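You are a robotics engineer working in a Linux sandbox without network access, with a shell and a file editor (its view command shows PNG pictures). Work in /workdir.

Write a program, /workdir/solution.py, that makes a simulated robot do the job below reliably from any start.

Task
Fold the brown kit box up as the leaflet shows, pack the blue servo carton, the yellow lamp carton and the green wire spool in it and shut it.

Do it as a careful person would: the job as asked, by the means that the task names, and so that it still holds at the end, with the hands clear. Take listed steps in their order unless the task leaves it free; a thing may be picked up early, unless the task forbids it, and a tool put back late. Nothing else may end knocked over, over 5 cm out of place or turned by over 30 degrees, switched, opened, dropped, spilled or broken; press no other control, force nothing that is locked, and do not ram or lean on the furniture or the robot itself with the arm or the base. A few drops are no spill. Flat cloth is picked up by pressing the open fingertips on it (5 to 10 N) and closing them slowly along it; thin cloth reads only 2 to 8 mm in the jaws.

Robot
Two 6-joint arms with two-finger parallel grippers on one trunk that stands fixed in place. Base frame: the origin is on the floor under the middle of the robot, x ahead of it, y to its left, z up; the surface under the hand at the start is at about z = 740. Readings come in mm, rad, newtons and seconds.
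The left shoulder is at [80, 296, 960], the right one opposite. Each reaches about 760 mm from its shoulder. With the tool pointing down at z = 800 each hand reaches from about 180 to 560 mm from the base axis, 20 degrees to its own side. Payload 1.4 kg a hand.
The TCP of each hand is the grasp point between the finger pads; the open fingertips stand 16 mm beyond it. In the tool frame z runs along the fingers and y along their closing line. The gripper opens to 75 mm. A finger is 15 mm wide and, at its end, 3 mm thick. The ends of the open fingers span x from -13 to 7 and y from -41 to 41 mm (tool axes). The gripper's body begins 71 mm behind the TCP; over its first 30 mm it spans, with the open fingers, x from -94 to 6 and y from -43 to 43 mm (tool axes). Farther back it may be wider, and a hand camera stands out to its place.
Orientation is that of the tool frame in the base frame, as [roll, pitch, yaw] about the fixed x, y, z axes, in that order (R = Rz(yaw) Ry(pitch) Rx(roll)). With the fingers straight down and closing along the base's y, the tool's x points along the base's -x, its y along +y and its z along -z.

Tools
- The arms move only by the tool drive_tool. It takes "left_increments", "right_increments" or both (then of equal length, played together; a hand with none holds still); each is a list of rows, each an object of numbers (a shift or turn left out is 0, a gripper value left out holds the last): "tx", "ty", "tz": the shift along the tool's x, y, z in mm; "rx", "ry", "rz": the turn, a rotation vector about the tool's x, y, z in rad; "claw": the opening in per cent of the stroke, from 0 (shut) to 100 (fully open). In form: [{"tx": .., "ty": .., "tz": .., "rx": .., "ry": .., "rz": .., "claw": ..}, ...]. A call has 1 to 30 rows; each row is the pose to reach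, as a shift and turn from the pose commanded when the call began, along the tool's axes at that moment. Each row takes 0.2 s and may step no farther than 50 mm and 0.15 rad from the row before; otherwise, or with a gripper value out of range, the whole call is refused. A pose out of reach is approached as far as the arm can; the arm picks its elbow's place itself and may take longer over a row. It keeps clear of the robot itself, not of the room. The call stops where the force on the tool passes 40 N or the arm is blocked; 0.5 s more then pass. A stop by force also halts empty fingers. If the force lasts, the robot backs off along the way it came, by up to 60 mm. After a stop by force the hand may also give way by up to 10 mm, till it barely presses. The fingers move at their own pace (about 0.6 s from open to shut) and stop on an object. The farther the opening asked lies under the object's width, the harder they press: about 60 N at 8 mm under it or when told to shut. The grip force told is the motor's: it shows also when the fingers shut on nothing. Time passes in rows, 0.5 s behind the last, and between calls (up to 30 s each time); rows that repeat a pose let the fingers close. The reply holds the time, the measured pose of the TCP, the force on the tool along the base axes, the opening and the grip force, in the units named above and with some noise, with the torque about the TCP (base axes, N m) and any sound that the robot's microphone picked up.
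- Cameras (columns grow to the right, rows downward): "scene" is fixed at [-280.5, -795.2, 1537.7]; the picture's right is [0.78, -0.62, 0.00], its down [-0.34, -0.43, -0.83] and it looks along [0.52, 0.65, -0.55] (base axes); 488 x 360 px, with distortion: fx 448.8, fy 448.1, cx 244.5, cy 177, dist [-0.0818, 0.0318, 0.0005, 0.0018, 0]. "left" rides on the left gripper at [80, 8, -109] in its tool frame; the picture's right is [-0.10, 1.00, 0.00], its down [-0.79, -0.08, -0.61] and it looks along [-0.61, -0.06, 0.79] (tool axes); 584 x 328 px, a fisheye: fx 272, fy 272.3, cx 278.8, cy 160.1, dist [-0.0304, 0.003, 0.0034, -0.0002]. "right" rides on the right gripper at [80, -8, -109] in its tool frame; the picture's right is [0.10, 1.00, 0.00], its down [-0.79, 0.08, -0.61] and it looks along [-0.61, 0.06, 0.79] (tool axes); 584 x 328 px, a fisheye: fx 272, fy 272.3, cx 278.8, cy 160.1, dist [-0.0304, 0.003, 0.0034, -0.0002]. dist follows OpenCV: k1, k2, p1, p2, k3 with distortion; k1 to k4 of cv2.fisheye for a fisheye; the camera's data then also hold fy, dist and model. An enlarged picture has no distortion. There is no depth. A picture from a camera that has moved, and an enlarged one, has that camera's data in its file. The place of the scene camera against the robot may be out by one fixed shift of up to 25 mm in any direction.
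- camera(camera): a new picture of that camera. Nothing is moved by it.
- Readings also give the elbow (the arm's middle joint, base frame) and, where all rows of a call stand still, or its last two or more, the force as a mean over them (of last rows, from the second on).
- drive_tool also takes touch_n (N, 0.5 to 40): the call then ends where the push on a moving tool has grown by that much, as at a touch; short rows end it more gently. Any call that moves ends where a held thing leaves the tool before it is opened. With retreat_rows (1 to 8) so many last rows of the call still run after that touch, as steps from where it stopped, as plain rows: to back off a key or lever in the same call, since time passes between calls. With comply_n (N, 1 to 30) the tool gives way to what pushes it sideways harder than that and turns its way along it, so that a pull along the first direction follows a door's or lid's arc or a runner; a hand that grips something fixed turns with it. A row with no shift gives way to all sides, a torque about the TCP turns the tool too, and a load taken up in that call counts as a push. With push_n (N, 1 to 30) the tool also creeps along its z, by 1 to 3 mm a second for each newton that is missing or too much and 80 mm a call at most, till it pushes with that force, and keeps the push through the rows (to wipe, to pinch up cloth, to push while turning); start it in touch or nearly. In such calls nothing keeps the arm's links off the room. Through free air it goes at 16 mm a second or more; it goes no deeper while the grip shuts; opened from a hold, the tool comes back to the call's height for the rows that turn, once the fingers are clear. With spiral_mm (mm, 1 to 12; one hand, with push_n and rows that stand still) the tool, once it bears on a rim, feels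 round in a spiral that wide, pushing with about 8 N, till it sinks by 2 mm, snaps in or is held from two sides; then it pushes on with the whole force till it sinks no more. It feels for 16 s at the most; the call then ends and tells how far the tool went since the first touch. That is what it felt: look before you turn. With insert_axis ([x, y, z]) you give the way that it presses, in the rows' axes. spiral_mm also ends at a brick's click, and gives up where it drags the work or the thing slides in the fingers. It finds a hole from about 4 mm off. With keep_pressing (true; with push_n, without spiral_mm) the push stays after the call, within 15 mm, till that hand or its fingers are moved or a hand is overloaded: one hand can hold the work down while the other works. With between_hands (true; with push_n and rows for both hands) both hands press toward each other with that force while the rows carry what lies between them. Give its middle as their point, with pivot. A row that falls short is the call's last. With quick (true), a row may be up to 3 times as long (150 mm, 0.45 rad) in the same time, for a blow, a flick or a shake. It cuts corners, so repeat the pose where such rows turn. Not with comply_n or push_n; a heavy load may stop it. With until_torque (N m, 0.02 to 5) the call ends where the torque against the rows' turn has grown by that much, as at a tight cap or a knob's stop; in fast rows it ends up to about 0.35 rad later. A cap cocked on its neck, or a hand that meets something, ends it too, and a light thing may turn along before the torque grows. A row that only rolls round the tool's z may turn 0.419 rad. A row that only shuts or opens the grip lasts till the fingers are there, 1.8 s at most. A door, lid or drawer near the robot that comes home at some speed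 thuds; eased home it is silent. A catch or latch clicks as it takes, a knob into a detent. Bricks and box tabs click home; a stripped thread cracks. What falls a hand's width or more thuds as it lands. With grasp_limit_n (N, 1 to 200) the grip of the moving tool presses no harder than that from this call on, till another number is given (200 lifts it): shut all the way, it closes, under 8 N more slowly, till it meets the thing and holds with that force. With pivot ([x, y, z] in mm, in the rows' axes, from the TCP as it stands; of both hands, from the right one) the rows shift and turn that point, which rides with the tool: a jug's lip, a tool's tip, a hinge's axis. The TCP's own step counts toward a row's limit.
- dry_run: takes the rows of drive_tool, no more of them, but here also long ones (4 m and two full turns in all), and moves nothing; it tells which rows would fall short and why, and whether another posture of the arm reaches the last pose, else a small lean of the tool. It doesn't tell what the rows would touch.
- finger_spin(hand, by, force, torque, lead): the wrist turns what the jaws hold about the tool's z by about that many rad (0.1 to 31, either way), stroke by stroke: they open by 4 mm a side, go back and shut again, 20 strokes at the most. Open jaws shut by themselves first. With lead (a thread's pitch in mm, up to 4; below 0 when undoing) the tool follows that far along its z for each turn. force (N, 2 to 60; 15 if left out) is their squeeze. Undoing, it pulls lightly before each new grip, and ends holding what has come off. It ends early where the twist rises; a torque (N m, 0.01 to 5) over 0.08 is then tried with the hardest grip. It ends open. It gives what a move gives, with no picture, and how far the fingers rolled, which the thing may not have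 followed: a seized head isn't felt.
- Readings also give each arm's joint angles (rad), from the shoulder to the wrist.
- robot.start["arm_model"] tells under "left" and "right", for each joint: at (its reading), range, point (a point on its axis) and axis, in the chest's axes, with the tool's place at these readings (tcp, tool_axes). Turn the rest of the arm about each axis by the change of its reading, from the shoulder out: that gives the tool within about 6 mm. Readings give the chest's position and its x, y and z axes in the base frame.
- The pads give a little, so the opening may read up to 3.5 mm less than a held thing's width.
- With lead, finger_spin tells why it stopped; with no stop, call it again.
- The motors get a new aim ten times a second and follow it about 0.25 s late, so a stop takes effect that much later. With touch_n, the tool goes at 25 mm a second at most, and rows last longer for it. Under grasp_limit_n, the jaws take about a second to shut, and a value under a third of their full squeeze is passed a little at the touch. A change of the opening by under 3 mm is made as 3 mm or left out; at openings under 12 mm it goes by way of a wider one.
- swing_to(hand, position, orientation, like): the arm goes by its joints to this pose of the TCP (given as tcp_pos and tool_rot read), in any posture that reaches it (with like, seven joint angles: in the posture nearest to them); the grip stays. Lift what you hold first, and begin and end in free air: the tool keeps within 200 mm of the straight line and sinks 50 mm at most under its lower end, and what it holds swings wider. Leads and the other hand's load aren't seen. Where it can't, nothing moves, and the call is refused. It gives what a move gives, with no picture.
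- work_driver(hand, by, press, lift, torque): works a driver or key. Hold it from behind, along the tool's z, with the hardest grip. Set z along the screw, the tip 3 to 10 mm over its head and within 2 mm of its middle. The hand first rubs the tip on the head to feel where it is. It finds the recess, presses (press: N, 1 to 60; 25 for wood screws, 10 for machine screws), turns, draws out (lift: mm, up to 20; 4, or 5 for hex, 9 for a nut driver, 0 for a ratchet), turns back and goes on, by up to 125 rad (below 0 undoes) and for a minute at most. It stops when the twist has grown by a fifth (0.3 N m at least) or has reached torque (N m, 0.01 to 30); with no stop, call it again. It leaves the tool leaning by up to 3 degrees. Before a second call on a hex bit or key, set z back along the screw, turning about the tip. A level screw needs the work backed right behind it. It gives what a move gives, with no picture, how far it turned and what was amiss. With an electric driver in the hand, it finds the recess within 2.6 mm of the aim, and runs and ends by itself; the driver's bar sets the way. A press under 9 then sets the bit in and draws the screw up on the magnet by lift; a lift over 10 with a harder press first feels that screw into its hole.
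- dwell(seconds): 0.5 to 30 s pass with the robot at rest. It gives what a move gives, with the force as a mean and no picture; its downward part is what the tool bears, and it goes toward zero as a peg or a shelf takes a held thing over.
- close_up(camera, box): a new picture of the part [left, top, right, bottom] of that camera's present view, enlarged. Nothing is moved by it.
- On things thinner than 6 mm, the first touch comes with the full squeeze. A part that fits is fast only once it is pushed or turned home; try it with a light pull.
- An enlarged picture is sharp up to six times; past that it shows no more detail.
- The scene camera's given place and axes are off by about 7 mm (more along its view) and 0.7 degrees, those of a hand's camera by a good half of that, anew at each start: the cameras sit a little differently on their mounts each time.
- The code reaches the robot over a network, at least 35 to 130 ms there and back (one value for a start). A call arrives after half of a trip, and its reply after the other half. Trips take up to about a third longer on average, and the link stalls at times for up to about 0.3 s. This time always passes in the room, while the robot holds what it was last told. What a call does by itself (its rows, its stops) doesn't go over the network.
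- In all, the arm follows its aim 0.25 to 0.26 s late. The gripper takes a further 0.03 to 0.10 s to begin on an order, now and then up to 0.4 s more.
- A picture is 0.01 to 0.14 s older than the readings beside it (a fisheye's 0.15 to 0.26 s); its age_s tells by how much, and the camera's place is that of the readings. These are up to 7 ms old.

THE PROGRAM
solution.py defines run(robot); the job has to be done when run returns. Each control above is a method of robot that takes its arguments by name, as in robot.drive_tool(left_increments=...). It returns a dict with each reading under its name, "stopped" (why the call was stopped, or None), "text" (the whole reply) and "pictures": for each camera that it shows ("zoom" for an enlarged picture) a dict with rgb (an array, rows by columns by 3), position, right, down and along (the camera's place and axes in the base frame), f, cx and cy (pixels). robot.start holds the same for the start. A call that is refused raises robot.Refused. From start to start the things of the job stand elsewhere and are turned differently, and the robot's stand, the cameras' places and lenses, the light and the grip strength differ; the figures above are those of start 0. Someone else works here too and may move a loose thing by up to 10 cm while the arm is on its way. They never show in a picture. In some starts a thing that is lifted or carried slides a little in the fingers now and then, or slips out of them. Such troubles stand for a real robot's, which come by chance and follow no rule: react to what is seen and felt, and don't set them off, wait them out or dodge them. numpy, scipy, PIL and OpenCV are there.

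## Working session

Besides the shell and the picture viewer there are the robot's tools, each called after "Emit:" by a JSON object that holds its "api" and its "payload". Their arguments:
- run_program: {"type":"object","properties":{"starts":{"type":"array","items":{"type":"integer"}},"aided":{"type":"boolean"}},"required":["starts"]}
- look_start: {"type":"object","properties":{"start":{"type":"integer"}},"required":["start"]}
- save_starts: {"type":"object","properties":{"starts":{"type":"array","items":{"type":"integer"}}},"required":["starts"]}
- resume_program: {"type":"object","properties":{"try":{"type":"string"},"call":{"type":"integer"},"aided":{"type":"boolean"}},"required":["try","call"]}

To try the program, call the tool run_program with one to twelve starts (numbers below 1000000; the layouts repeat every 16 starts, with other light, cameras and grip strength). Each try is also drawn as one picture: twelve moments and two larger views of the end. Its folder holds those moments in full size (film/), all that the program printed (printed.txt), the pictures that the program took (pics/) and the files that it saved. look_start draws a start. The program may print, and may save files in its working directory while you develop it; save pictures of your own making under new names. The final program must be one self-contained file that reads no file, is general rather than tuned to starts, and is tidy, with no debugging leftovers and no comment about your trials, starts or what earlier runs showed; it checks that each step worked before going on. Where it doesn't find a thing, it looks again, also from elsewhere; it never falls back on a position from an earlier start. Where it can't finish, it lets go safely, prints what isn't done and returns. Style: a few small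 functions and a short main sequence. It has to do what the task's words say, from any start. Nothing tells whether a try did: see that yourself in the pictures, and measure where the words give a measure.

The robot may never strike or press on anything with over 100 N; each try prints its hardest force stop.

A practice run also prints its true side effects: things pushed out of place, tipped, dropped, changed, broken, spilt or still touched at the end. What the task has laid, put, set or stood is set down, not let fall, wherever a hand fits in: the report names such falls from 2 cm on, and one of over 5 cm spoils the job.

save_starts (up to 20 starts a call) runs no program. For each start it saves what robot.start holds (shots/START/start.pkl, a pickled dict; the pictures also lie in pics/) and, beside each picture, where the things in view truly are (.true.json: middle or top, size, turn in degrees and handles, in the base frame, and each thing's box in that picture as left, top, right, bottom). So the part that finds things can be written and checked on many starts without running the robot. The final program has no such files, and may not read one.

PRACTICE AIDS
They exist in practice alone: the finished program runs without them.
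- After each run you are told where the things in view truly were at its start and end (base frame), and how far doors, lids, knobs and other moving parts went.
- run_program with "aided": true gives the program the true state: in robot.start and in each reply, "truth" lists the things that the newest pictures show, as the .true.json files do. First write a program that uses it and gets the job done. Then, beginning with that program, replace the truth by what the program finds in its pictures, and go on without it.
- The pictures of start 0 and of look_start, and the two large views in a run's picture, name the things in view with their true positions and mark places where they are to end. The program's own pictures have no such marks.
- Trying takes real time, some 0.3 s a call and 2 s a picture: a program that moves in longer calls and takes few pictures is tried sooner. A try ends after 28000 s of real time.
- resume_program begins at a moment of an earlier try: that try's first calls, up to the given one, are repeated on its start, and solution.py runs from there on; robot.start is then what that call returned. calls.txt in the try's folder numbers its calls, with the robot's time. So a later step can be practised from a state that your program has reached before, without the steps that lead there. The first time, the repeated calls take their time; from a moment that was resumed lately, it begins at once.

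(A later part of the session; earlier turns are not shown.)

```bash
cd /workdir/dev; cat p6_fold.py
```

```text
# ---------------------------------------------------------------- sharing out the work and placing the box for it

DOWN = rot(Y, 180)
TIP = np.array([-1.0, 0.0, TIP_Z])
HOLD = -17.0 * Z
SIDES, RAISED = ("right side", "left side"), 21
STATIONS = {"right side": (410, -60, 155), "left side": (380, -60, 150), "left back ear": (380, -60, 155), "right front ear": (410, -60, 155),
            "right back ear": (410, -40, 192), "left front ear": (375, -40, 197), "inner wall": (400, -40, 180), "back wall": (400, -10, 180),
            "right lid wing": (425, 30, 52), "left lid wing": (425, -30, 128), "lid flap": (420, -30, 108), "lid": (410, -20, 175)}


class Plan(NamedTuple):
    """Which hand does a piece of work, by which of its paths, and by which path the other hand holds the box."""
    merit: float = -np.inf
    hand: Hand = None
    path: int = 0
    hold: int = 0


def leanings(tilts):
    """Turns of the tool in which the fingers lean from straight down in all directions."""
    tilt, heading, roll = grid(tilts, np.arange(0, 360, 30), np.arange(0, 360, 30))
    keep = (tilt > 0) | (heading == 0)
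    return (rot(rot(Z, heading) @ X, tilt) @ rot(Z, roll) @ DOWN)[keep]


def holding(rig, low=(-60, -55), high=(60, 55)):
    """The work of a hand that holds the base down somewhere in this part of it."""
    spots = np.c_[rig.random.uniform(low, high, (2000, 2)), np.full(2000, CARD)]
    holds = frame(spots, rig.random.choice(leanings((0, 10, 20, 29)), len(spots))) @ frame(-TIP)

    def stages_for(box):
        return [Stage(box, box.pose @ frame(70 * Z) @ holds), Stage(box, box.pose @ frame(2 * Z) @ holds, 0, HOLD)]

    return Work(stages_for, ["base", "table"], 2 + 2 * holds[:, 2, 2] + rig.random.uniform(0, 0.2, len(spots)))


def pair_up(hand, stages, paths, ease, cost, hold, best):
    """The best plan so far, or a better one in which a hand takes one of these paths while the other holds the box."""
    holds = hold.stages_for(stages[0].box)
    holds[1] = holds[1]._replace(box=stages[-2].box)
    helps, steady = hand.other.shortlist(holds, hold.touched, hold.cost)
    theirs = np.concatenate([hand.other.chain.balls(stage.pose[helps], stage.width) for stage in holds[1::3]], 1)
    for n, own in list(zip(paths, ease))[::1 + len(paths) // 40]:
        if not len(helps) or own - cost[n] < best.merit + 0.05:
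            break
        balls = np.array([hand.chain.balls(stage.pose[n], stage.width) for stage in stages])
        joint = np.minimum(np.minimum(steady, own), (gap(balls[:, None], theirs).min(0) - 20) / 25)
        merit = np.where(joint > 0, joint - hold.cost[helps] - cost[n], -np.inf)
        best = Plan(merit.max(), hand, n, helps[merit.argmax()]) if merit.max() > best.merit else best
    return best


def share_out(rig, stages, work, hold=None, least=-np.inf):
    """The best plan for a piece of work, with more than the least merit; it is 1 where all is easy. With none, it names no hand."""
    best = Plan(least)
    for hand in rig.hands:
        paths, ease = hand.shortlist(stages, work.touched, work.cost, best.merit)
        if len(paths):
            best = pair_up(hand, stages, paths, ease, work.cost, hold, best) if hold else Plan(ease[0] - work.cost[paths[0]], hand, paths[0])
    return best


def place_of(box):
    return np.r_[box.pose[:2, 3], yaw_of(box.pose) % 360]


def room_at(rig, places):
    """How far the box would be from other things and from tipping off the table at these places (x, y, yaw), and how far it would hang over."""
    box, poses = rig.box.at(np.eye(4)), level(*np.moveaxis(places, -1, 0), TABLE_Z)
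    frames = np.array([*box.frames.values()])[EDGE_PANEL[::4]]
    rim = (frames[:, :3, :3] @ EDGE_POINT[::4, :, None])[..., 0] + frames[:, :3, 3]
    points = apply(poses, rim)
    free = distances([block for name, block in rig.things.items() if name != "table" and not packed(rig, name)], points).min((-1, -2))
    return np.minimum(free, rig.inland(apply(poses, (-40 * Y, 60 * Y))).min(-1) - 25), (-rig.inland(points[..., rim[:, 2] < 8, :])).max(-1).clip(0)


def way_to(rig, place):
    """Places by which the box can slide to a place without meeting anything; None if there are none."""
    start = place_of(rig.box)
    least = min(12, room_at(rig, start)[0] - 1)
    for detour in np.linspace(0, 1, 60):
        middle = start + (place - start) * rig.random.uniform(0, 1, 3) + detour * rig.random.normal(0, (60, 60, 10))
        stops = np.array([start, middle, place] if detour else [start, place])
        if room_at(rig, np.linspace(stops[:-1], stops[1:], 12))[0].min() > least:
            return stops[1:]
    return None


def better_way(rig, work, hold, station, merit):
    """The way to a place near the station where a piece of work has more than this merit; None if there is none."""
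    offsets = rig.random.normal(0, (45, 70, 20), (600, 3)) * np.linspace(0, 2, 600)[:, None]
    free, overhang = room_at(rig, station + offsets)
    cost = norm(offsets / (250, 350, 130), axis=1) + overhang / 800 + (50 - free).clip(0) / 120
    stages, best = work.stages_for(rig.box), None
    for judged, n in enumerate([n for n in np.argsort(cost) if free[n] > 14][:200]):
        pose = level(*(station + offsets[n]), TABLE_Z)
        moved = [stage._replace(box=stage.box.at(pose), pose=pose @ inv(rig.box.pose) @ stage.pose) for stage in stages]
        plan = share_out(rig, moved, work, hold, max(merit, -1.5))
        way = way_to(rig, station + offsets[n]) if plan.hand else None
        if way is not None:
            best, merit = way, plan.merit + 0.1
        if best is not None and merit > 0.5 - judged / 80:
            break
    return best


def arrange(rig, work, hold, station):
    """Plan a piece of work. Where the box stands badly for it, it is slid to a better place first, and items in the way are put aside."""
    loose = sorted((name for name in ITEMS if not packed(rig, name)), key=lambda name: norm(rig.things[name].pose[:2, 3] - station[:2]))
    movable, slid = max(rig.box.angles[name] for name in SIDES) > RAISED, 0
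    while True:
        plan = share_out(rig, work.stages_for(rig.box), work, hold)
        poor = plan.merit < (-0.3 if not slid else -9)
        way = better_way(rig, work, hold, np.array(station), plan.merit + 0.3) if poor and movable and slid < 3 else None
        print('  plan', where(rig.box.pose), round(plan.merit, 2), plan.hand and plan.hand.side, 'way', way if way is None else way.round().tolist())
        if way is not None:
            slid += 1
            for place in way:
                slide(rig, place)
        elif plan.hand:
            return plan
        elif loose:
            put_aside(rig, loose.pop(0), station)
        else:
            raise Trouble("the work is out of reach")


def take_place(rig, work, plan):
    """The hand goes to its first stage and looks; gives its path as the box then stands."""
    first = work.path(rig.box, plan.path)[0]
    plan.hand.travel(first.pose, first.width)
    confirm(plan.hand)
    return work.path(rig.box, plan.path)


def take_places(rig, work, hold, station):
    """One hand holds the box down and the other goes to its first stage; gives that hand, its path and the rest of the holder's."""
    plan = arrange(rig, work, hold, station)
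    hand, helper = plan.hand, plan.hand.other
    if gap(hand.balls(), helper.balls(np.array([stage.pose for stage in hold.path(rig.box, plan.hold)[:2]]))).min() < 40:
        hand.park()
    above, on, *rest = take_place(rig, hold, Plan(0, helper, plan.hold))
    helper.drive(helper.plan(above.pose) + helper.plan(frame(12 * Z) @ on.pose) + helper.plan(frame(-2 * Z) @ on.pose, step=8)
                 + helper.plan(helper.goal, force=HOLD, point=TIP))
    print('  hold', helper.side, apply(inv(rig.box.pose) @ helper.pose(), (6, 0, TIP_Z)), (inv(rig.box.pose) @ helper.pose())[:3, 2].round(2).tolist())
    first, *stages = take_place(rig, work, plan)
    hand.move(first.pose)
    print('  work', hand.side, (inv(rig.box.pose) @ stages[0].pose)[:3, [0, 2, 3]].T.round(2).tolist())
    return hand, stages, rest


def leave(hand, *poses):
    """Take the working hand away by these poses, then the holding one."""
    helper = hand.other
    hand.drive([row for pose in poses for row in hand.plan(pose)], others=helper.plan(helper.goal, force=HOLD, point=TIP))
    helper.move(helper.goal, frame(70 * Z) @ helper.goal)


# ---------------------------------------------------------------- moves of one hand

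def set_of(peak):
    """The angle that a crease springs back to."""
    return 0.6 * np.maximum(peak - 13, 0)


def low_corner(turns):
    """The tool's x of the fingertips' lower corner."""
    return -1 - 7 * np.sign(turns[..., 2, 0].round(3))


def pry(rig, name):
    """One finger holds the card down, the other takes a flap's edge, and the hand tilts."""
    print('PRY', name)
    tabs = name == "inner wall"
    edge = apply(inv(Box(rig.box.pose).frame(name)) @ rig.box.frame(name), (BOUNDS[name][1][0] - 3 * tabs, 0, -CARD / 2))
    back, press, flat = min(70.5 - edge[0], 32), -19 * Z, edge[2] < 1.5
    wide, narrow = 75, edge[0] + back
    along, lean, side, tilt = grid(np.linspace(-1, 1, 7) * (20 if tabs else 58), np.arange(-36, 37, 6), (1, -1), (42, 35, 28, 21))
    turns = rot(X, lean) @ rot(Z, 90 * side) @ DOWN

    def tips(width):
        return np.c_[low_corner(turns), side * (width / 2 + 1.5), 0 * side + TIP_Z]

    def poses(box, width, slope, height=0):
        inner = frame((-back, 0, CARD / 2 + height) + np.multiply.outer(along, Y), rot(-Y, slope) @ turns)
        return Box(box.pose).frame(name) @ inner @ frame(-tips(width))

    def stages_for(box):
        return [Stage(box, poses(box, wide, -2, max(edge[2], 0) + 45), wide), Stage(box, poses(box, wide, -2), wide, press),
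                Stage(box.folded({name: 60}), poses(box, narrow, tilt), wide)]

    lying = ["table", name, *(panel for panel in PANELS if rig.box.frame(panel)[2, 2] > 0.7)]
    work = Work(stages_for, lying, abs(lean) / 70 + abs(along) / 400 + (42 - tilt) / 50)
    _, hand, n, _ = plan = arrange(rig, work, None, STATIONS[name if name in SIDES else "inner wall"])
    hand.other.park()
    above, on, _ = take_place(rig, work, plan)
    box, grip, tip = rig.box, 12 if flat else 8, tips(narrow)[n]
    between = tip * (1, 0.5 if flat else 0.8, 1)
    print('  along', along[n], 'lean', lean[n], 'side', side[n], 'tilt', tilt[n])
    rows = hand.plan(above.pose) + hand.plan(frame(8 * Z) @ on.pose) + hand.plan(on.pose, step=8)
    rows += hand.plan(on.pose, force=press, point=between) + hand.plan(poses(box, narrow, -2)[n], narrow, press, between)
    if hand.drive(rows + hand.plan(hand.goal, 0, press, between)[-1:] * 2, grip):
        trace(hand, 'squeezed')
        hand.move(poses(box, narrow - 4, tilt)[n], force=press, point=tip, step=35, grip=grip)
        trace(hand, 'tilted')
    rows = hand.plan(hand.goal @ frame((tips(narrow - 4) - tips(wide))[n]), wide, press / 4, tip)
    hand.drive(rows + hand.plan(poses(box, wide, tilt / 2, 25)[n]) + hand.plan(poses(box, wide, -2, 75)[n], step=30))
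    crease = "wall top" if tabs else name
    review(hand, {crease: box.angles[crease] + 9})


def finger_points(opening):
    """Points on the fingers' outer edges, in the tool frame."""
    z = np.arange(TIP_Z, -45, -3)
    x, y = np.interp(z, *FINGER_SLOPE) + 1.8 * (z > 15), 0.95 + np.interp(z, *FINGER_THICKNESS)
    return np.vstack([np.c_[a + 0 * z, s * (b + opening / 2), z] for a, b in ((FINGER_EDGE_X, y), (x, y / 2 + 1.5)) for s in (1, -1)])


def carrying(rig, name, peak=0, shift=np.zeros(3)):
    """The work of pinching a side and turning it to a peak angle, or of sliding the box by it by a shift (x, y, yaw)."""
    (low, high), random, rest, count = BOUNDS[name], rig.random, rig.box.angles[name], 4000
    tips = random.uniform((8, low[1] + 10, 0), (high[0] - 10, high[1] - 10, 0), (count, 3))
    lean, hold = random.uniform((-60, rest), (60, max(rest + 10, min(rest + 48, 90))), (count, 2)).T
    grips = frame(tips, rot(Z, lean) @ rot(Y, -90) @ rot(Z, random.choice((90, 270), count))) @ frame(-TIP)
    short = np.radians(hold - rest)
    around = frame(np.c_[high[0] * (np.cos(short) - 1), 0 * short, np.minimum(10 - high[0] * np.sin(short), 0)]) @ grips
    keep = apply(rig.box.frame(name, hold) @ around, finger_points(44))[..., 2].min(1) > TABLE_Z + 0.5
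    hold, grips, around = hold[keep], grips[keep], around[keep]
    last = np.maximum(rest, set_of(np.maximum(hold, peak)))

    def stages_for(box):
        states = [box.at(level(*(place_of(box) + share * shift), TABLE_Z)) for share in np.linspace(0, 1, 4)]
        held = [(state, np.maximum(hold, peak * share)) for state, share in zip(states, (0, 0.7, 0.85, 1))] + [(states[-1], last)]
        first, end, away = box.frame(name, hold), states[-1].frame(name, last), frame(65 * X)
        return [Stage(box, first @ away @ around, 44), Stage(box, first @ around, 44),
                *(Stage(state.folded({name: angle.mean()}), state.frame(name, angle) @ grips, CARD) for state, angle in held),
                *(Stage(states[-1].folded({name: last.mean()}), end @ back @ grips, 30) for back in (np.eye(4), away))]

    cost = abs(lean) / 150 + tips[:, 0] / 200 + (tips[:, 0] - 29).clip(0) / 10
    return Work(stages_for, [name, "table"], cost[keep] + (hold - rest) / 100)


def carry(rig, name, work, plan):
    hand = plan.hand
    hand.other.park()
    above, around, *held, opened, away = take_place(rig, work, plan)
    hand.move(above.pose, around.pose)
    hand.drive(linger(hand.plan(around.pose, 20), 1) + hand.plan(held[0].pose, 0, step=12) + hand.plan(held[0].pose, 0)[-1:] * 3)
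    trace(hand, f'pinched {name} {apply(inv(truth(rig).frame(name)) @ held[0].pose, TIP)} {(inv(rig.box.pose) @ held[0].pose)[:3, 2].round(2).tolist()}')
    done = hand.move(*(stage.pose for stage in held), force=-3 * Z)
    trace(hand, 'carried')
    if not done:
        raise Trouble("the box cannot be carried by its side")
    hand.drive(linger(hand.plan(opened.pose, 30), 2) + hand.plan(away.pose))
    rig.box = away.box
    review(hand, {name: away.box.angles[name]})


def slide(rig, place):
    """Take the box by a raised side and slide it to a place, in as many goes as that needs."""
    for _ in range(6):
        way = place - place_of(rig.box)
        if norm(way / (1, 1, 0.5)) < 14:
            return
        for share in np.array([1, 0.5, 0.3]) / np.ceil(abs(way[2]) / 70 + 0.01):
            works = [(name, carrying(rig, name, shift=share * way)) for name in SIDES if rig.box.angles[name] > RAISED]
            plan, name, work = max(((share_out(rig, work.stages_for(rig.box), work), name, work) for name, work in works), key=lambda option: option[0].merit)
            if plan.merit > 0:
                break
        if not plan.hand:
            raise Trouble("the box cannot be slid")
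        print('SLIDE', (share * way).round(), name, plan.hand.side, round(plan.merit, 2))
        carry(rig, name, work, plan)
        if share > 0.9:
            return


def turn_up(rig, name):
    """Pinch a side that has been pried up and turn it past upright."""
    print('TURN', name)
    work = carrying(rig, name, 115)
    carry(rig, name, work, arrange(rig, work, None, STATIONS[name]))


def ease_of_turning(rig, name):
    """The merit of turning a side up where the box stands, once it has been pried."""
    pried = copy(rig)
    pried.box = rig.box.folded({name: RAISED + 3})
    work = carrying(pried, name, 115)
    return share_out(rig, work.stages_for(pried.box), work).merit


# ---------------------------------------------------------------- moves of two hands

FRONT = ("front wall", "wall top", "inner wall")
LOCKED = dict.fromkeys((*FRONT, *SIDES, "right front ear", "left front ear"), 89.5)


def from_above(stages):
    """The stages, led by two in which the hand comes down to the first."""
    box, poses, width, _ = stages[0]
    return [Stage(box, frame(height * Z) @ poses, width) for height in (55, 10)] + stages


def bend(hand, stages, most, hold=HOLD, share=0.7):
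    """Follow the stages against the card's spring, adding force up to the most where the hand falls short.

    The other hand presses down and holds against the push."""
    helper, extra = hand.other, np.zeros(3)
    anchor = apply(helper.pose(), TIP)
    for _, pose, width, force in stages:
        for _ in range(2):
            rows = hand.plan(frame((apply(helper.pose(), TIP) - anchor) * (1, 1, 0)) @ pose, width, force + extra, TIP, step=15)
            against = helper.plan(helper.goal, force=hold - (force + extra) * (share, share, 0), point=TIP)
            if not hand.drive(rows, others=against) and "held thing" not in (hand.rig.reply["stopped"] or ""):
                raise Trouble("a hand was stopped")
            lag = apply(hand.goal, TIP) - apply(hand.pose(), TIP)
            trace(hand, f'{force @ rig_axes(hand)} {extra @ rig_axes(hand)} lag{lag @ rig_axes(hand)} {(apply(helper.pose(), TIP) - anchor) @ rig_axes(hand)}')
            extra = extra + 0.5 * hand.shortfall(TIP)
            extra *= min(1, most / (norm(extra) + 1e-9))
            if norm(lag) < 6 or norm(extra) > 0.99 * most:
                break


def touching(box, name, spots, turns):
    """Poses with these turns in which the shut fingers, their tip led toward spots (x, y, 0) of a panel, first touch its outer face.

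    Also gives by how much their shaft, 10 mm or more above the tip, meets the panel before the tip does."""
    panel, (low, high) = box.frame(name), BOUNDS[name]
    fingers = (finger_points(0) - TIP) @ np.swapaxes(turns, -1, -2)
    local = spots[:, None] + fingers @ panel[:3, :3]
    depth = np.where(((local[..., :2] > low[:2] - 4) & (local[..., :2] < high[:2] + 4)).all(-1), local[..., 2], -50)
    back = depth.max(-1).clip(0)
    poses = frame(apply(panel, spots - np.multiply.outer(back + CARD / 2, Z)), turns) @ frame(-TIP)
    return poses, np.where(fingers[..., 2] > 10, depth, -50).max(-1) - np.where(fingers[..., 2] < 5, depth, -50).max(-1)


def push(rig, name, peak, touch, spring, cost):
    """Push a panel round to a peak angle with the shut fingers, hold it there and let it come back.

    The touch gives the fingers' poses for a state of the box, the spring the card's force for an angle and a strain."""
    rest = rig.box.angles[name]

    def stages_for(box):
        angles = (rest - 20, *np.linspace(rest + 20, peak - 12, int((peak - rest) / 25)), peak)
        return from_above([Stage(box.folded({name: max(angle, rest)}), touch(box.folded({name: angle})), 0,
                                 box.frame(name, angle)[:3, 2] * spring(angle, max(angle - max(rest, set_of(angle)), 0))) for angle in angles])

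    hand, stages, _ = take_places(rig, Work(stages_for, [name, PANELS[name][0]], cost - cost.min()), holding(rig), STATIONS[name])
    bend(hand, stages, 3)
    rig.reply = rig.robot.dwell(seconds=5 if peak > 120 else 0.5)
    trace(hand, 'held')
    back = [pose for box, pose, *_ in stages[1:] if box.angles[name] > 50][::-1]
    leave(hand, *back, frame(60 * Z) @ back[-1])
    review(hand, {name: 88, **{side: 80 for side in SIDES if side == PANELS[name][0]}})


def push_side(rig, name, peak):
    print('PUSH', name, peak)
    turns, inward = leanings((0, 10, 20, 30)), Box(np.eye(4)).frame(name, 90)[:3, 2]
    push(rig, name, peak, lambda box: touching(box, name, np.tile(38 * X, (len(turns), 1)), box.pose[:3, :3] @ turns)[0],
         lambda angle, strain: 0.11 * strain + 0.7 * max(angle - 136, 0), 2 * norm(turns[:, :, 2] - unit(inward - 2.5 * Z), axis=1))


def push_ear(rig, name):
    """The hand turns along with the ear, so that the fingers touch it with their tip alone."""
    print('PUSH', name)
    turns, (far, height, follow) = rig.random.choice(leanings((0, 10, 20, 30)), 9000), rig.random.uniform((40, -6, 0), (46, 8, 0.9), (9000, 3)).T
    spots = np.c_[far, height * np.sign(rig.box.frame(name)[2, 1]), 0 * far]

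    def touch(box):
        return touching(box, name, spots, rot(-box.frame(name)[:3, 1], follow * (box.angles[name] - 80)) @ box.pose[:3, :3] @ turns)

    cost, side = (height + 6) / 100 + follow / 5, [rig.box.blocks()[PANELS[name][0]]]
    for angle in np.linspace(rig.box.angles[name], 160, 6):
        poses, overhang = touch(rig.box.folded({name: angle}))
        cost += (overhang + 1).clip(0) / 14 + (4 - distances(side, apply(poses, finger_points(0))).min((1, 2))).clip(0) / 5
    turns, spots, follow, cost = (each[np.argsort(cost)[:2000]] for each in (turns, spots, follow, cost))
    push(rig, name, 162, lambda box: touch(box)[0], lambda angle, strain: 0.03 * strain, cost)


def twist(rig, name, peak):
    """Pinch a wing or the flap, turn it round its crease to a peak angle, and hold it there."""
    print('TWIST', name, peak)
    (low, high), random = BOUNDS[name], rig.random
    tips, lean = random.uniform((12, low[1], 0), (high[0], high[1], 0), (9000, 3)), random.uniform(-125, 125, 9000)
    grips = frame(tips, rot(Z, lean) @ rot(Y, -90) @ rot(Z, random.choice((90, 270), 9000))) @ frame(-TIP)
    outline = OUTLINES[name][:, :2].astype(np.float32)
    inside = np.array([[cv2.pointPolygonTest(outline, p[:2], True) for p in apply(grip, (TIP, TIP - 14 * Z, TIP - 42 * Z))] for grip in grips])
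    grips = grips[(inside[:, 0] > 10) & (inside[:, 1] > 5) & (inside[:, 2] < 0) & (grips[:, :3, 2] @ rig.box.frame(name)[2, :3] < 0.3)]
    fingers = apply(inv(rig.box.frame("lid")) @ rig.box.frame(name, peak) @ grips, finger_points(CARD))
    cramped = (CARD / 2 + 3 - np.where(fingers[..., 0] < BOUNDS["lid"][1][0], fingers[..., 2], 50).min(1)).clip(0)
    last, planned = max(set_of(peak), rig.box.angles[name]), min(peak, 138)

    def stages_for(box):
        rest = box.angles[name]
        steps = [(rest, 50, 45), (rest, 0, 45), *((a, 0, 0) for a in np.linspace(rest, planned, 5)), (last, 0, 25), (last, 55, 25)]
        return [Stage(box.folded({name: angle}), box.frame(name, angle) @ grips @ frame(-back * Z), width) for angle, back, width in steps]

    hold = holding(rig, (-50, -55), (50, 10))
    hand, (around, pinched, *_, opened, away), _ = take_places(rig, Work(stages_for, [name, *BACK], cramped / 4), hold, STATIONS[name])
    grip = inv(pinched.box.frame(name)) @ pinched.pose
    hand.drive(hand.plan(around.pose) + hand.plan(pinched.pose, 15) + hand.plan(pinched.pose, 0)[-1:] * 3)
    trace(hand, f'pinched {apply(grip, TIP)} {grip[:3, 2]} {apply(inv(truth(rig).frame(name)) @ hand.pose(), TIP)}')
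    hand.move(*(rig.box.frame(name, angle) @ grip for angle in np.linspace(rig.box.angles[name], peak, 8)))
    rig.reply = rig.robot.dwell(seconds=6 if peak > 130 else 0.5)
    trace(hand, 'held')
    hand.move(*(rig.box.frame(name, angle) @ grip for angle in np.linspace(peak, last, 4)))
    hand.drive(linger(hand.plan(opened.pose, opened.width), 2))
    leave(hand, away.pose)
    review(hand, {**({"lid flap": 5} if "wing" in name else {}), "lid": rig.box.angles["lid"], name: last})


# Creases of the front wall, the wall top and the inner wall; where the leading fingertip is, from the front wall's crease
# toward the lid and upward; the fingers' tilt and opening; the push toward the lid and upward.
RAISE = (((0, 26, 2), (-112, 7), 42, 0, (0, 0)), ((0, 26, 2), (-84, 8), 42, 0, (0, 0)),
         ((8, 40, 6), (-68, 26), 44, 0, (1.5, 0.7)), ((18, 45, 8), (-57, 47), 46, 0, (2, 1)),
         ((35, 47, 8), (-38, 63), 50, 25, (2, 1)), ((52, 48, 8), (-15, 70), 54, 50, (1.5, 0)),
         ((66, 52, 9), (3, 70), 55, 46, (1.5, -1.8)), ((75, 54, 9), (12, 70), 54, 44, (2, -2.5)),
         ((83, 54, 9), (19, 69), 52, 42, (3.5, -3)), ((90, 54, 9), (25, 67), 50, 41, (5, -4)), ((90, 54, 9), (26, 65), 48, 40, (4, -6)))
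WRAP = (((90, 60, 10), (28, 62), 42, 40, (0, -6)), ((90, 74, 12), (35, 54), 28, 42, (-1, -8)),
        ((90, 86, 20), (38, 42), 15, 41, (-1, -9)), ((90, 90, 36), (35, 31), 7, 37, (-1, -9)),
        ((90, 90, 50), (31, 24), 3, 32, (0, -9)), ((90, 90, 64), (24, 18), 0, 25, (0, -9)),
        ((90, 90, 78), (16, 14), 0, 17, (0, -6)), ((90, 90, 90), (3, 12), 0, 0, (0, -3)))


def roll_front(rig):
    """Push the front wall up, roll its top over the ears and squeeze the inner wall down till its tabs click."""
    print('ROLL')
    along, lean, side = grid((-15, 0, 15), np.arange(-32, 33, 4), (1, -1))

    def stages_for(box):
        stages = []
        for angles, (y, z), tilt, width, force in RAISE + WRAP:
            turns = rot(X, tilt) @ rot(Y, lean) @ rot(Z, 90 + 90 * side) @ DOWN
            tips = np.c_[low_corner(turns), -side * (width / 2 + 3 * (sum(angles) < 170)), 0 * side + TIP_Z]
            poses = box.pose @ frame((0, y - 81.5, z) + np.multiply.outer(along, X), turns) @ frame(-tips)
            stages.append(Stage(box.folded(dict(zip(FRONT, angles))), poses, width, box.pose[:3, :3] @ (0, *force)))
        return from_above(stages)

    work = Work(stages_for, ["table", *FRONT, "right front ear", "left front ear"], abs(lean) / 80 + abs(along) / 100)
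    hand, stages, _ = take_places(rig, work, holding(rig), STATIONS["inner wall"])
    bend(hand, stages[:-1], 6)
    end, clicks = stages[-1].pose, rig.clicks
    for lower in range(4):
        hand.drive(linger(hand.plan(frame(-lower * Z) @ end, 0), 8))
        trace(hand, f'squeezed')
        if hand.opening() < 11:
            break
        hand.drive(linger(hand.plan(frame(-(lower + 1) * Z) @ end, hand.opening() + 12), 3))
    for grip, down in ((13, 18), (10, 16), (8, 12), (6, 10)):
        if rig.clicks == clicks:
            hand.drive(linger(hand.plan(end, 0, -down * Z, TIP), 6), grip)
            trace(hand, f'eased {grip}')
    hand.drive(linger(hand.plan(end, 30), 2))
    if rig.clicks > clicks:
        top = frame(rig.box.pose[:3, :3] @ (0, 2, 41)) @ end
        hand.drive(hand.plan(frame(20 * Z) @ top) + linger(hand.plan(hand.goal, 0), 2) + hand.plan(top, step=8) + linger(hand.plan(top, 0, -20 * Z, TIP), 4))
        trace(hand, 'seated')
    leave(hand, frame(90 * Z) @ end)
    rig.box = rig.box.folded(LOCKED if rig.clicks > clicks else dict(zip(FRONT, (48, 57, 45))))
    review(hand, {name: rig.box.angles[name] for name in (FRONT[:1] if rig.clicks > clicks else FRONT[::2])})
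    if rig.box.angles["front wall"] > 75:
        rig.box = rig.box.folded(LOCKED)
```

```bash
cd /workdir/dev; cat p1_geom.py p4_hand.py
```

```text
from copy import copy
from functools import cached_property
from typing import Callable, NamedTuple

import cv2
import numpy as np
from numpy.linalg import inv, norm
from scipy.ndimage import map_coordinates, minimum_filter1d
from scipy.spatial.transform import Rotation

TABLE_Z = 740.0
X, Y, Z = np.eye(3)
CROSS = np.swapaxes(np.cross(np.eye(3)[:, None], np.eye(3)), 1, 2)


# ---------------------------------------------------------------- rigid frames

def frame(position=(0, 0, 0), rotation=np.eye(3)):
    """One pose, or an array of poses."""
    T = np.zeros(np.broadcast_shapes(np.shape(position)[:-1], np.shape(rotation)[:-2]) + (4, 4))
    T[..., :3, :3], T[..., :3, 3], T[..., 3, 3] = rotation, position, 1
    return T


def rot(axis, degrees):
    angle = np.radians(degrees)[..., None, None]
    K = (CROSS @ unit(axis)[..., None, :, None])[..., 0]
    return np.eye(3) + np.sin(angle) * K + (1 - np.cos(angle)) * K @ K


def unit(v):
    return np.asarray(v, float) / (norm(v, axis=-1, keepdims=True) + 1e-12)


def dot(a, b):
    return (a * b).sum(-1)


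def exp6(v):
    return frame(v[:3], Rotation.from_rotvec(v[3:6]).as_matrix())


def log6(T):
    return np.r_[T[:3, 3], Rotation.from_matrix(T[:3, :3]).as_rotvec()]


def apply(T, points):
    """One point or an array of them, carried by one pose or by each of many."""
    shift = T[..., :3, 3] if T.ndim == 2 or np.ndim(points) == 1 else T[..., None, :3, 3]
    return np.asarray(points, float) @ np.swapaxes(T[..., :3, :3], -1, -2) + shift


def grid(*values):
    """All combinations, as one array for each list of values."""
    return [a.ravel() for a in np.meshgrid(*values, indexing="ij")]


def level(x, y, yaw, z=0.0):
    """Poses that are shifted and turned about the vertical."""
    return frame(np.stack(np.broadcast_arrays(x, y, z), -1), rot(Z, yaw))


def yaw_of(T):
    return np.degrees(np.arctan2(T[..., 1, 0], T[..., 0, 0]))


class Block(NamedTuple):
    """A cuboid: its frame, and two opposite corners in it."""
    pose: np.ndarray
    low: tuple
    high: tuple


def distances(blocks, points):
    """From points (..., 3) to each of the blocks."""
    poses, low, high = map(np.array, zip(*blocks))
    T = inv(poses)
    local = (points @ T[:, :3, :3].reshape(-1, 3).T).reshape(*points.shape[:-1], len(T), 3) + T[:, :3, 3]
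    outside = local - np.clip(local, low, high)
    return np.sqrt(np.einsum("...k,...k", outside, outside))


# ---------------------------------------------------------------- kinematics

class Chain:
    """Forward and inverse kinematics of one arm, from the robot's own arm model."""

    JOINTS = [0, 1, 3, 4, 5, 6]
    FINGER_BALLS, UPPER_BALLS = 8, 3
    MASSES = (0.0, 1.5, 1.0, 0.5, 0.4, 0.7)

    def __init__(self, start, side):
        model = start["arm_model"][side]
        chest = frame(start["chest position"], np.transpose(start["chest axes"]))
        self.at = np.array(model["at"])[self.JOINTS]
        self.low, self.high = np.array(model["range"])[self.JOINTS].T
        self.points = apply(chest, model["point"])[self.JOINTS]
        self.axes = unit(model["axis"])[self.JOINTS] @ chest[:3, :3].T
        self.tool = chest @ frame(model["tcp"], Rotation.from_matrix(np.transpose(model["tool_axes"])).as_matrix())
        self.sign, self.offsets, self.stand = np.sign(self.axes[0, 2]), np.zeros(6), np.eye(4)
        tool, p, _ = self.joints(np.array([0, 0, 0, 0, np.pi / 2, 0]))
        self.base = p[0, :2]
        self.shoulder = np.array([p[1, 0] - p[0, 0], p[1, 2]])
        self.upper, self.lower, self.link = norm(p[2] - p[1]), norm(p[3] - p[2]), p[4, 2] - p[3, 2]
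        self.bend = np.arctan2(p[3, 0] - p[2, 0], p[3, 2] - p[2, 2])
        self.wrist = apply(inv(tool), p[3] + self.link * Z)

    def correct(self, offsets, shift, lean):
        """Give the joints offsets and the stand a lean, such that the tool lies by this shift from where it read at the start."""
        self.offsets, self.stand = offsets, np.eye(4)
        self.stand = frame(self.tool[:3, 3] + shift, rot(Y, lean)) @ frame(-self.pose(self.at)[:3, 3])

    def joints(self, q):
        """Tool pose, and a point on each joint's axis with the axis' direction, for joint angles (..., 6)."""
        turns = rot(self.axes, np.degrees(q + self.offsets - self.at))
        T = frame(self.points - (turns @ self.points[..., None])[..., 0], turns)
        for k in range(6):
            T[..., k, :, :] = (T[..., k - 1, :, :] if k else self.stand) @ T[..., k, :, :]
        points, axes = ((T[..., :3, :3] @ v[..., None])[..., 0] for v in (self.points, self.axes))
        return T[..., 5, :, :] @ self.tool, points + T[..., :3, 3], axes

    def pose(self, q):
        return self.joints(q)[0]

    def sweep(self, start, end):
        """Tool poses from one set of joint angles to another, a row apart."""
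        rate = [self.jacobian(start + k * (end - start)) @ (end - start) for k in (0, 0.5, 1)]
        count = int(max(max(norm(v[:3]) / 40, norm(v[3:]) / 0.118) for v in rate)) + 1
        return self.pose(np.linspace(start, end, count + 1)[1:])

    def jacobian(self, q):
        T, points, axes = self.joints(q)
        return np.c_[np.cross(axes, T[:3, 3] - points), axes].T

    def gravity(self, q):
        """Rough torque of the links' weight on each joint, in N m."""
        T, points, axes = self.joints(q)
        ends = np.vstack([points[1:], apply(T, (-44, 0, -60))])
        moments = np.cross((points + ends)[None] / 2 - points[:, None], -Z) * np.array(self.MASSES)[:, None]
        return 0.0098 * np.triu(np.einsum("jmk,jk->jm", moments, axes)).sum(1)

    def solve(self, T):
        """Joint angles for tool poses (..., 4, 4) and the room left to the nearest limit, in rad."""
        T = inv(self.stand) @ T
        w = apply(T, self.wrist)
        heading = np.arctan2(w[..., 1] - self.base[1], w[..., 0] - self.base[0])
        c, s = np.cos(heading), np.sin(heading)
        x, z = (np.stack([c * T[..., 0, k] + s * T[..., 1, k], c * T[..., 1, k] - s * T[..., 0, k], T[..., 2, k]], -1)
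                for k in (0, 2))
        pitch = np.arctan2(z[..., 0], z[..., 2]) % (2 * np.pi)
        x0 = np.stack([np.cos(pitch), 0 * pitch, -np.sin(pitch)], -1)
        roll = np.arctan2((x * np.cross(z, x0)).sum(-1), (x * x0).sum(-1))
        r = norm(w[..., :2] - self.base, axis=-1) - self.shoulder[0] - self.link * np.sin(pitch)
        h = w[..., 2] - self.shoulder[1] - self.link * np.cos(pitch)
        cosine = (r * r + h * h - self.upper ** 2 - self.lower ** 2) / (2 * self.upper * self.lower)
        knee = np.arccos(np.clip(cosine, -1, 1))
        lift = np.arctan2(r, h) - np.arctan2(self.lower * np.sin(knee), self.upper + self.lower * np.cos(knee))
        elbow = knee - self.bend
        q = np.stack([self.sign * heading, lift, elbow, pitch - lift - elbow,
                      np.pi / 2 - self.sign * np.arcsin(np.clip(z[..., 1], -1, 1)), self.sign * roll], -1) - self.offsets
        room = np.minimum(q - self.low, self.high - q).min(-1)
        return q, np.minimum(room, np.where(cosine < 1, (knee - 0.25) / 2, 0.875 - cosine))

    def balls(self, T, opening):
        """Balls (x, y, z, radius) that cover the hand, the wrist and the forearm at tool poses (..., 4, 4)."""
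        half = opening / 2
        finger = np.array([(-1, half + 1.5, 11, 6), (-6, half + 3, -3, 11), (-8, half + 6, -25, 15), (-28, half + 7, -33, 13)])
        body = [*[(x, y, -57, 17) for x in (-9, -33, -57, -80) for y in (-half - 14, half + 14)],
                *[(x, y, -78, 20) for x in (-12, -44, -79) for y in (-30, 30)], (-80, 0, -102, 18),
                *[(-44, 0, z, 32) for z in (-105, -140, -175)],
                *[(x, 0, -124, 13) for x in (5, 30, 55)], (90, -8 * self.sign, -122, 36)]
        hand = np.vstack([finger, finger * (1, -1, 1, 1), body])
        q = self.solve(T)[0] + self.offsets
        heading, lift, pitch = self.sign * q[..., :1], q[..., 1:2], q[..., 1:4].sum(-1, keepdims=True)
        out = np.cos(heading) * X + np.sin(heading) * Y
        link, across = np.sin(pitch) * out + np.cos(pitch) * Z, np.sin(pitch) * Z - np.cos(pitch) * out
        wrist = apply(inv(self.stand), apply(T, self.wrist))
        knuckle = wrist - self.link * link
        shoulder = np.r_[self.base, self.shoulder[1]] + self.shoulder[0] * out
        elbow = shoulder + self.upper * (np.sin(lift) * out + np.cos(lift) * Z)
        arm = [wrist + 70 * across, knuckle + 25 * link + 55 * across, *np.linspace(knuckle, elbow, 6), *np.linspace(elbow, shoulder, 6)[1:4]]
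        centres = np.concatenate([apply(T, hand[:, :3]), apply(self.stand, np.stack(arm, -2))], -2)
        radii = np.r_[hand[:, 3], 42, 35, [47] * 9]
        return np.concatenate([centres, np.broadcast_to(radii[:, None], centres.shape[:-1] + (1,))], -1)


def gap(a, b):
    """Least distance between two sets of balls."""
    p, q = a[..., :3], np.swapaxes(b[..., :3], -1, -2)
    squares = (p * p).sum(-1, keepdims=True) + (q * q).sum(-2, keepdims=True) - 2 * p @ q
    return (np.sqrt(abs(squares)) - a[..., :, None, 3] - b[..., None, :, 3]).min((-1, -2))


# ---------------------------------------------------------------- the hands

FURNITURE = {"table": Block(np.eye(4), (-2000, -2000, 0), (2000, 2000, TABLE_Z)),
             "shelf": Block(np.eye(4), (-200, -445, 805), (162, 445, 885)),
             "left post": Block(np.eye(4), (10, 250, 885), (115, 350, 1000)),
             "right post": Block(np.eye(4), (10, -350, 885), (115, -250, 1000))}


class Trouble(Exception):
    """A move did not work, or cannot be done as things stand."""


class Stage(NamedTuple):
    """A moment in a hand's work: the box's state, the tool's pose or a choice of poses, its opening and its push."""
    box: Box
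    pose: np.ndarray
    width: float = 0
    force: np.ndarray = np.zeros(3)


class Work(NamedTuple):
    """A choice of paths for a hand: their stages for a given box, what the fingers may touch, and each path's cost."""
    stages_for: Callable
    touched: list
    cost: np.ndarray

    def path(self, box, n):
        return [stage._replace(pose=stage.pose[n]) for stage in self.stages_for(box)]


def linger(rows, count):
    return rows + rows[-1:] * count


class Hand:
    """One arm. Poses are true poses in the base frame; the readings' errors are calibrated out."""

    STIFFNESS = np.array([80.0, 80.0, 80.0, 10.0, 10.0, 10.0])
    FLEX = np.array([0, 0.0005, 0.002, 0.008, 0.008, 0])
    FRICTION = np.array([0.003, 0.006, 0.004, 0.003, 0.003, 0.004])
    MOST_YIELD = 0.29

    def __init__(self, rig, side):
        start = rig.robot.start
        self.rig, self.side, self.nominal, self.chain = rig, side, Chain(start, side), Chain(start, side)
        self.lead, self.load = np.zeros((2, 6))
        self.command = self.reading()
        self.goal, self.width, self.unsure = self.pose(), self.opening(), True
        self.mount = inv(self.reading()) @ camera_pose(start["pictures"][side])
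        self.lens = start["pictures"][side]
        self.grey = table_grey(self.lens["rgb"])

    @property
    def other(self):
        return self.rig.hands[self.side == "left"]

    def pointing(self, position, tilt, roll):
        """The pose in which the fingers point down and, by the tilt, away from the arm's base."""
        away = np.asarray(position)[..., :2] - self.chain.base
        heading = np.degrees(np.arctan2(away[..., 1], away[..., 0]))
        return frame(position, rot(Z, heading) @ rot(Y, 180 - tilt) @ rot(Z, roll))

    def reading(self):
        rotation = Rotation.from_euler("xyz", self.rig.reply[self.side + "_tool_rot"])
        return frame(self.rig.reply[self.side + "_tcp_pos"], rotation.as_matrix())

    def opening(self):
        return self.rig.reply[self.side + "_gripper_width"]

    def balls(self, pose=None):
        return self.chain.balls(self.goal if pose is None else pose, self.width)

    def torque(self):
        """What the joints press with, from how far they trail their command."""
        lag = self.nominal.solve(self.command)[0] - self.nominal.solve(self.reading())[0]
        return self.STIFFNESS * (lag - np.clip(lag, -0.008, 0.008))

    def pose(self, reading=None):
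        """The true pose now, or for an earlier reading in free air."""
        reading, torque = (self.reading(), self.torque()) if reading is None else (reading, 0)
        q = self.nominal.solve(reading)[0]
        return self.chain.pose(q + self.FLEX * (self.chain.gravity(q) - torque)) @ inv(self.nominal.pose(q)) @ reading

    def command_for(self, pose):
        q = self.chain.solve(pose)[0]
        aim = q - self.FLEX * (self.chain.gravity(q) - self.load) + self.lead + self.load / self.STIFFNESS
        return self.nominal.pose(aim) @ inv(self.chain.pose(q)) @ pose

    def plan(self, pose, width=None, force=(0, 0, 0), point=(0, 0, TIP_Z), step=20.0):
        """Commands and openings that lead to a pose in which the tool's point presses with a force.

        Each joint is led by what its friction holds it back, and by what it yields under the force."""
        width = self.width if width is None else width
        q, end = self.chain.solve(self.goal)[0], self.chain.solve(pose)[0]
        J = self.chain.jacobian(end)
        load = J.T @ np.r_[force, np.cross(pose[:3, :3] @ point, force)] / 1000
        load /= max(1, norm(J[3:] @ (load / self.STIFFNESS)) / self.MOST_YIELD)
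        d, give = log6(inv(self.goal) @ pose), J @ ((load - self.load) / self.STIFFNESS)
        count = int(max((norm(d[:3]) + norm(give[:3])) / step, (norm(d[3:]) + norm(give[3:])) / min(0.125, step * 0.008),
                        abs(width - self.width) / 40)) + 1
        start, rows = (self.goal, self.load, self.width), []
        for k in np.arange(1, count + 1) / count:
            self.goal = start[0] @ exp6(d * k)
            self.load, self.width = start[1] + k * (load - start[1]), start[2] + k * (width - start[2])
            last, q = q, self.chain.solve(self.goal)[0]
            self.lead = np.clip(self.lead + 2 * (q - last), -self.FRICTION, self.FRICTION)
            rows.append((self.command_for(self.goal), self.width))
        return rows

    def increments(self, rows):
        steps = [[*log6(inv(self.command) @ command), np.clip(width / 0.75, 0, 100)] for command, width in rows]
        self.command = rows[-1][0]
        return {self.side + "_increments": [dict(zip(("tx", "ty", "tz", "rx", "ry", "rz", "claw"), map(float, s))) for s in steps]}

    def drive(self, rows, grip=200, others=()):
        """Play the rows, along with those of the other hand; False where the robot stopped them."""
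        count = max(len(rows), len(others))
        jobs = [(hand, own + own[-1:] * (count - len(own))) for hand, own in ((self, rows), (self.other, others)) if own]
        for k in range(0, count, 30):
            call = {key: value for hand, own in jobs for key, value in hand.increments(own[k:k + 30]).items()}
            self.rig.reply = self.rig.robot.drive_tool(**call, grasp_limit_n=grip)
            self.rig.clicks += "click" in self.rig.reply["text"]
            cut = [hand for hand, _ in jobs if self.rig.reply["stopped"] or f"{hand.side} hand out of reach" in self.rig.reply["text"]]
            for hand in cut:
                hand.command, hand.load, hand.unsure = hand.reading(), np.zeros(6), True
                hand.goal = hand.pose()
            if cut:
                return False
        return True

    def shortfall(self, point):
        """The force that would take the tool's point the rest of the way to its goal."""
        J = self.chain.jacobian(self.chain.solve(self.goal)[0])
        J = J[:3] + np.cross(J[3:].T, self.goal[:3, :3] @ point).T
        return np.linalg.solve(J / self.STIFFNESS @ J.T / 1000, apply(self.goal, point) - apply(self.pose(), point))

    def move(self, *poses, grip=200, **how):
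        return self.drive([row for pose in poses for row in self.plan(pose, **how)], grip)

    def swing(self, pose):
        """Go through free air by the joints; this also makes the commanded pose known."""
        self.goal, self.unsure, (self.lead, self.load) = pose, False, np.zeros((2, 6))
        self.command = self.command_for(pose)
        self.rig.reply = self.rig.robot.swing_to(hand=self.side, position=self.command[:3, 3].tolist(),
                                                 orientation=Rotation.from_matrix(self.command[:3, :3]).as_euler("xyz").tolist())

    def clearance(self, poses, width, box, touched=()):
        """Least distance to the box and the other things; the fingers may touch the named ones."""
        balls, blocks = self.chain.balls(poses, width)[..., :-Chain.UPPER_BALLS, :], {**box.blocks(), **self.rig.things}
        near = distances(blocks.values(), balls[..., :3])
        near[..., :Chain.FINGER_BALLS, [name in touched for name in blocks]] = np.inf
        return (near.min(-1) - balls[..., 3]).min(-1)

    def shortlist(self, stages, touched, cost, least=-np.inf):
        """The paths through the stages that this arm can follow, best first, and their ease: 1 is easy, 0 is at a limit.

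        Their ease less their cost is above the least."""
        q, room = self.chain.solve(np.stack([stage.pose for stage in stages], 1))
        ease = np.minimum(np.minimum(room / 0.3, (2.55 - q[..., 2]) / 0.4).min(-1), 1)
        ease[abs(np.diff(q, axis=1)).max((1, 2)) > 2] = 0
        order = np.argsort(cost - ease + self.rig.random.uniform(0, 0.1, len(ease)))
        floor = np.maximum(0, least + cost)
        order, found = order[(ease > floor)[order]], np.zeros(0, int)
        while len(order) and len(found) < 150:
            some, order = order[:200], order[200:]
            for box, poses, width, force in stages:
                if not len(some):
                    break
                ease[some] = np.minimum(ease[some], self.clearance(poses[some], width, box, touched) / 6)
                some = some[(ease > floor)[some] & ((force[2] > -8) | (self.rig.inland(poses[some, :3, 3]) > 45))]
            found = np.r_[found, some]
        found = found[np.argsort((cost - ease)[found])]
        return found, ease[found]

    def route(self, pose, width):
        """Poses along a way by the joints that keeps clear of everything; two bends in it are tried here and there."""
        start, end = self.chain.solve(self.goal)[0], self.chain.solve(pose)[0]
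        avoid, random = self.other.balls(), self.rig.random
        bends, best = np.linspace(start, end, 5)[[1, 3]], (np.inf, None)
        for trial in range(300):
            tried = bends + (trial > 0) * random.normal(0, random.choice((0.05, 0.15, 0.35)), (2, 6)) * random.permutation((trial % 2, 1))[:, None]
            stops = [start, *np.clip(tried, self.chain.low + 0.08, self.chain.high - 0.08), end]
            T = np.concatenate([[self.goal], *map(self.chain.sweep, stops, stops[1:])])
            free = np.minimum(self.clearance(T, width, self.rig.box), gap(self.chain.balls(T, width), avoid) - 20)
            steps = np.arange(len(T))
            lack = np.minimum(25, np.minimum(free[0] + 2 * steps, free[-1] + 2 * steps[::-1]) - 4) - free
            if lack.clip(0).sum() + len(T) / 2 < best[0]:
                bends, best = tried, (lack.clip(0).sum() + len(T) / 2, lack.max(), [*T[1:-1], pose])
            if best[1] <= 0:
                break
        return best[2] if best[1] < 15 else None

    def travel(self, pose, width=None, first=False):
        """Go to a pose by a free way. An idle other hand makes room for that, unless this one has to go first."""
        for step in (44, 44, 20, 10):
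            width = self.width if width is None else width
            way = self.route(pose, width)
            if way is None and not first and not self.other.load.any():
                self.other.park(True)
            elif way and self.move(*way, width=width, step=step):
                return self.swing(pose) if self.unsure else None
        raise Trouble(f"no free way for the {self.side} hand")

    def park(self, first=False):
        homes = self.pointing(np.array([(250, 400, 1000), (250, 320, 1010), (270, 240, 1020)]) * (1, -self.chain.sign, 1), 0, 0)
        home = homes[self.clearance(homes, 75, self.rig.box).clip(max=35).argmax()]
        if norm(log6(inv(self.goal) @ home)) > 1:
            self.travel(home, first=first)

    def let_go(self):
        """If the hand is at something, open it a little and draw it back along its fingers."""
        self.command, self.load, self.unsure = self.reading(), np.zeros(6), True
        self.goal, self.width = self.pose(), self.opening()
        if self.clearance(self.goal, self.width, self.rig.box) < 8:
            self.drive(linger(self.plan(self.goal, min(self.width + 20, 75)), 2))
            self.move(frame(20 * Z) @ self.goal @ frame(-45 * Z))

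    def sight(self, pose):
        return Sight(self.lens, pose @ self.mount, np.vstack([self.balls(pose), self.other.balls()]))

    def view(self):
        self.rig.reply = self.rig.robot.dwell(seconds=0.5)
        picture, pose = self.rig.robot.camera(camera=self.side)["pictures"][self.side], self.pose()
        return View(picture, pose @ self.mount, np.vstack([self.balls(pose), self.other.balls()]), self.grey)


class Rig:
    """The robot, its last readings, and what is known of the box, the table and the things on it."""

    def __init__(self, robot):
        self.robot, self.reply, self.random = robot, robot.start, np.random.default_rng(0)
        self.box, self.doubt = Box(np.eye(4)), dict.fromkeys(CREASES, 0.0)
        self.things, self.edge, self.clicks = dict(FURNITURE), np.eye(4), 0
        self.hands = [Hand(self, "left"), Hand(self, "right")]

    def inland(self, points):
        """How far beyond the table's near edge the points lie."""
        return apply(inv(self.edge), points)[..., 0]
```

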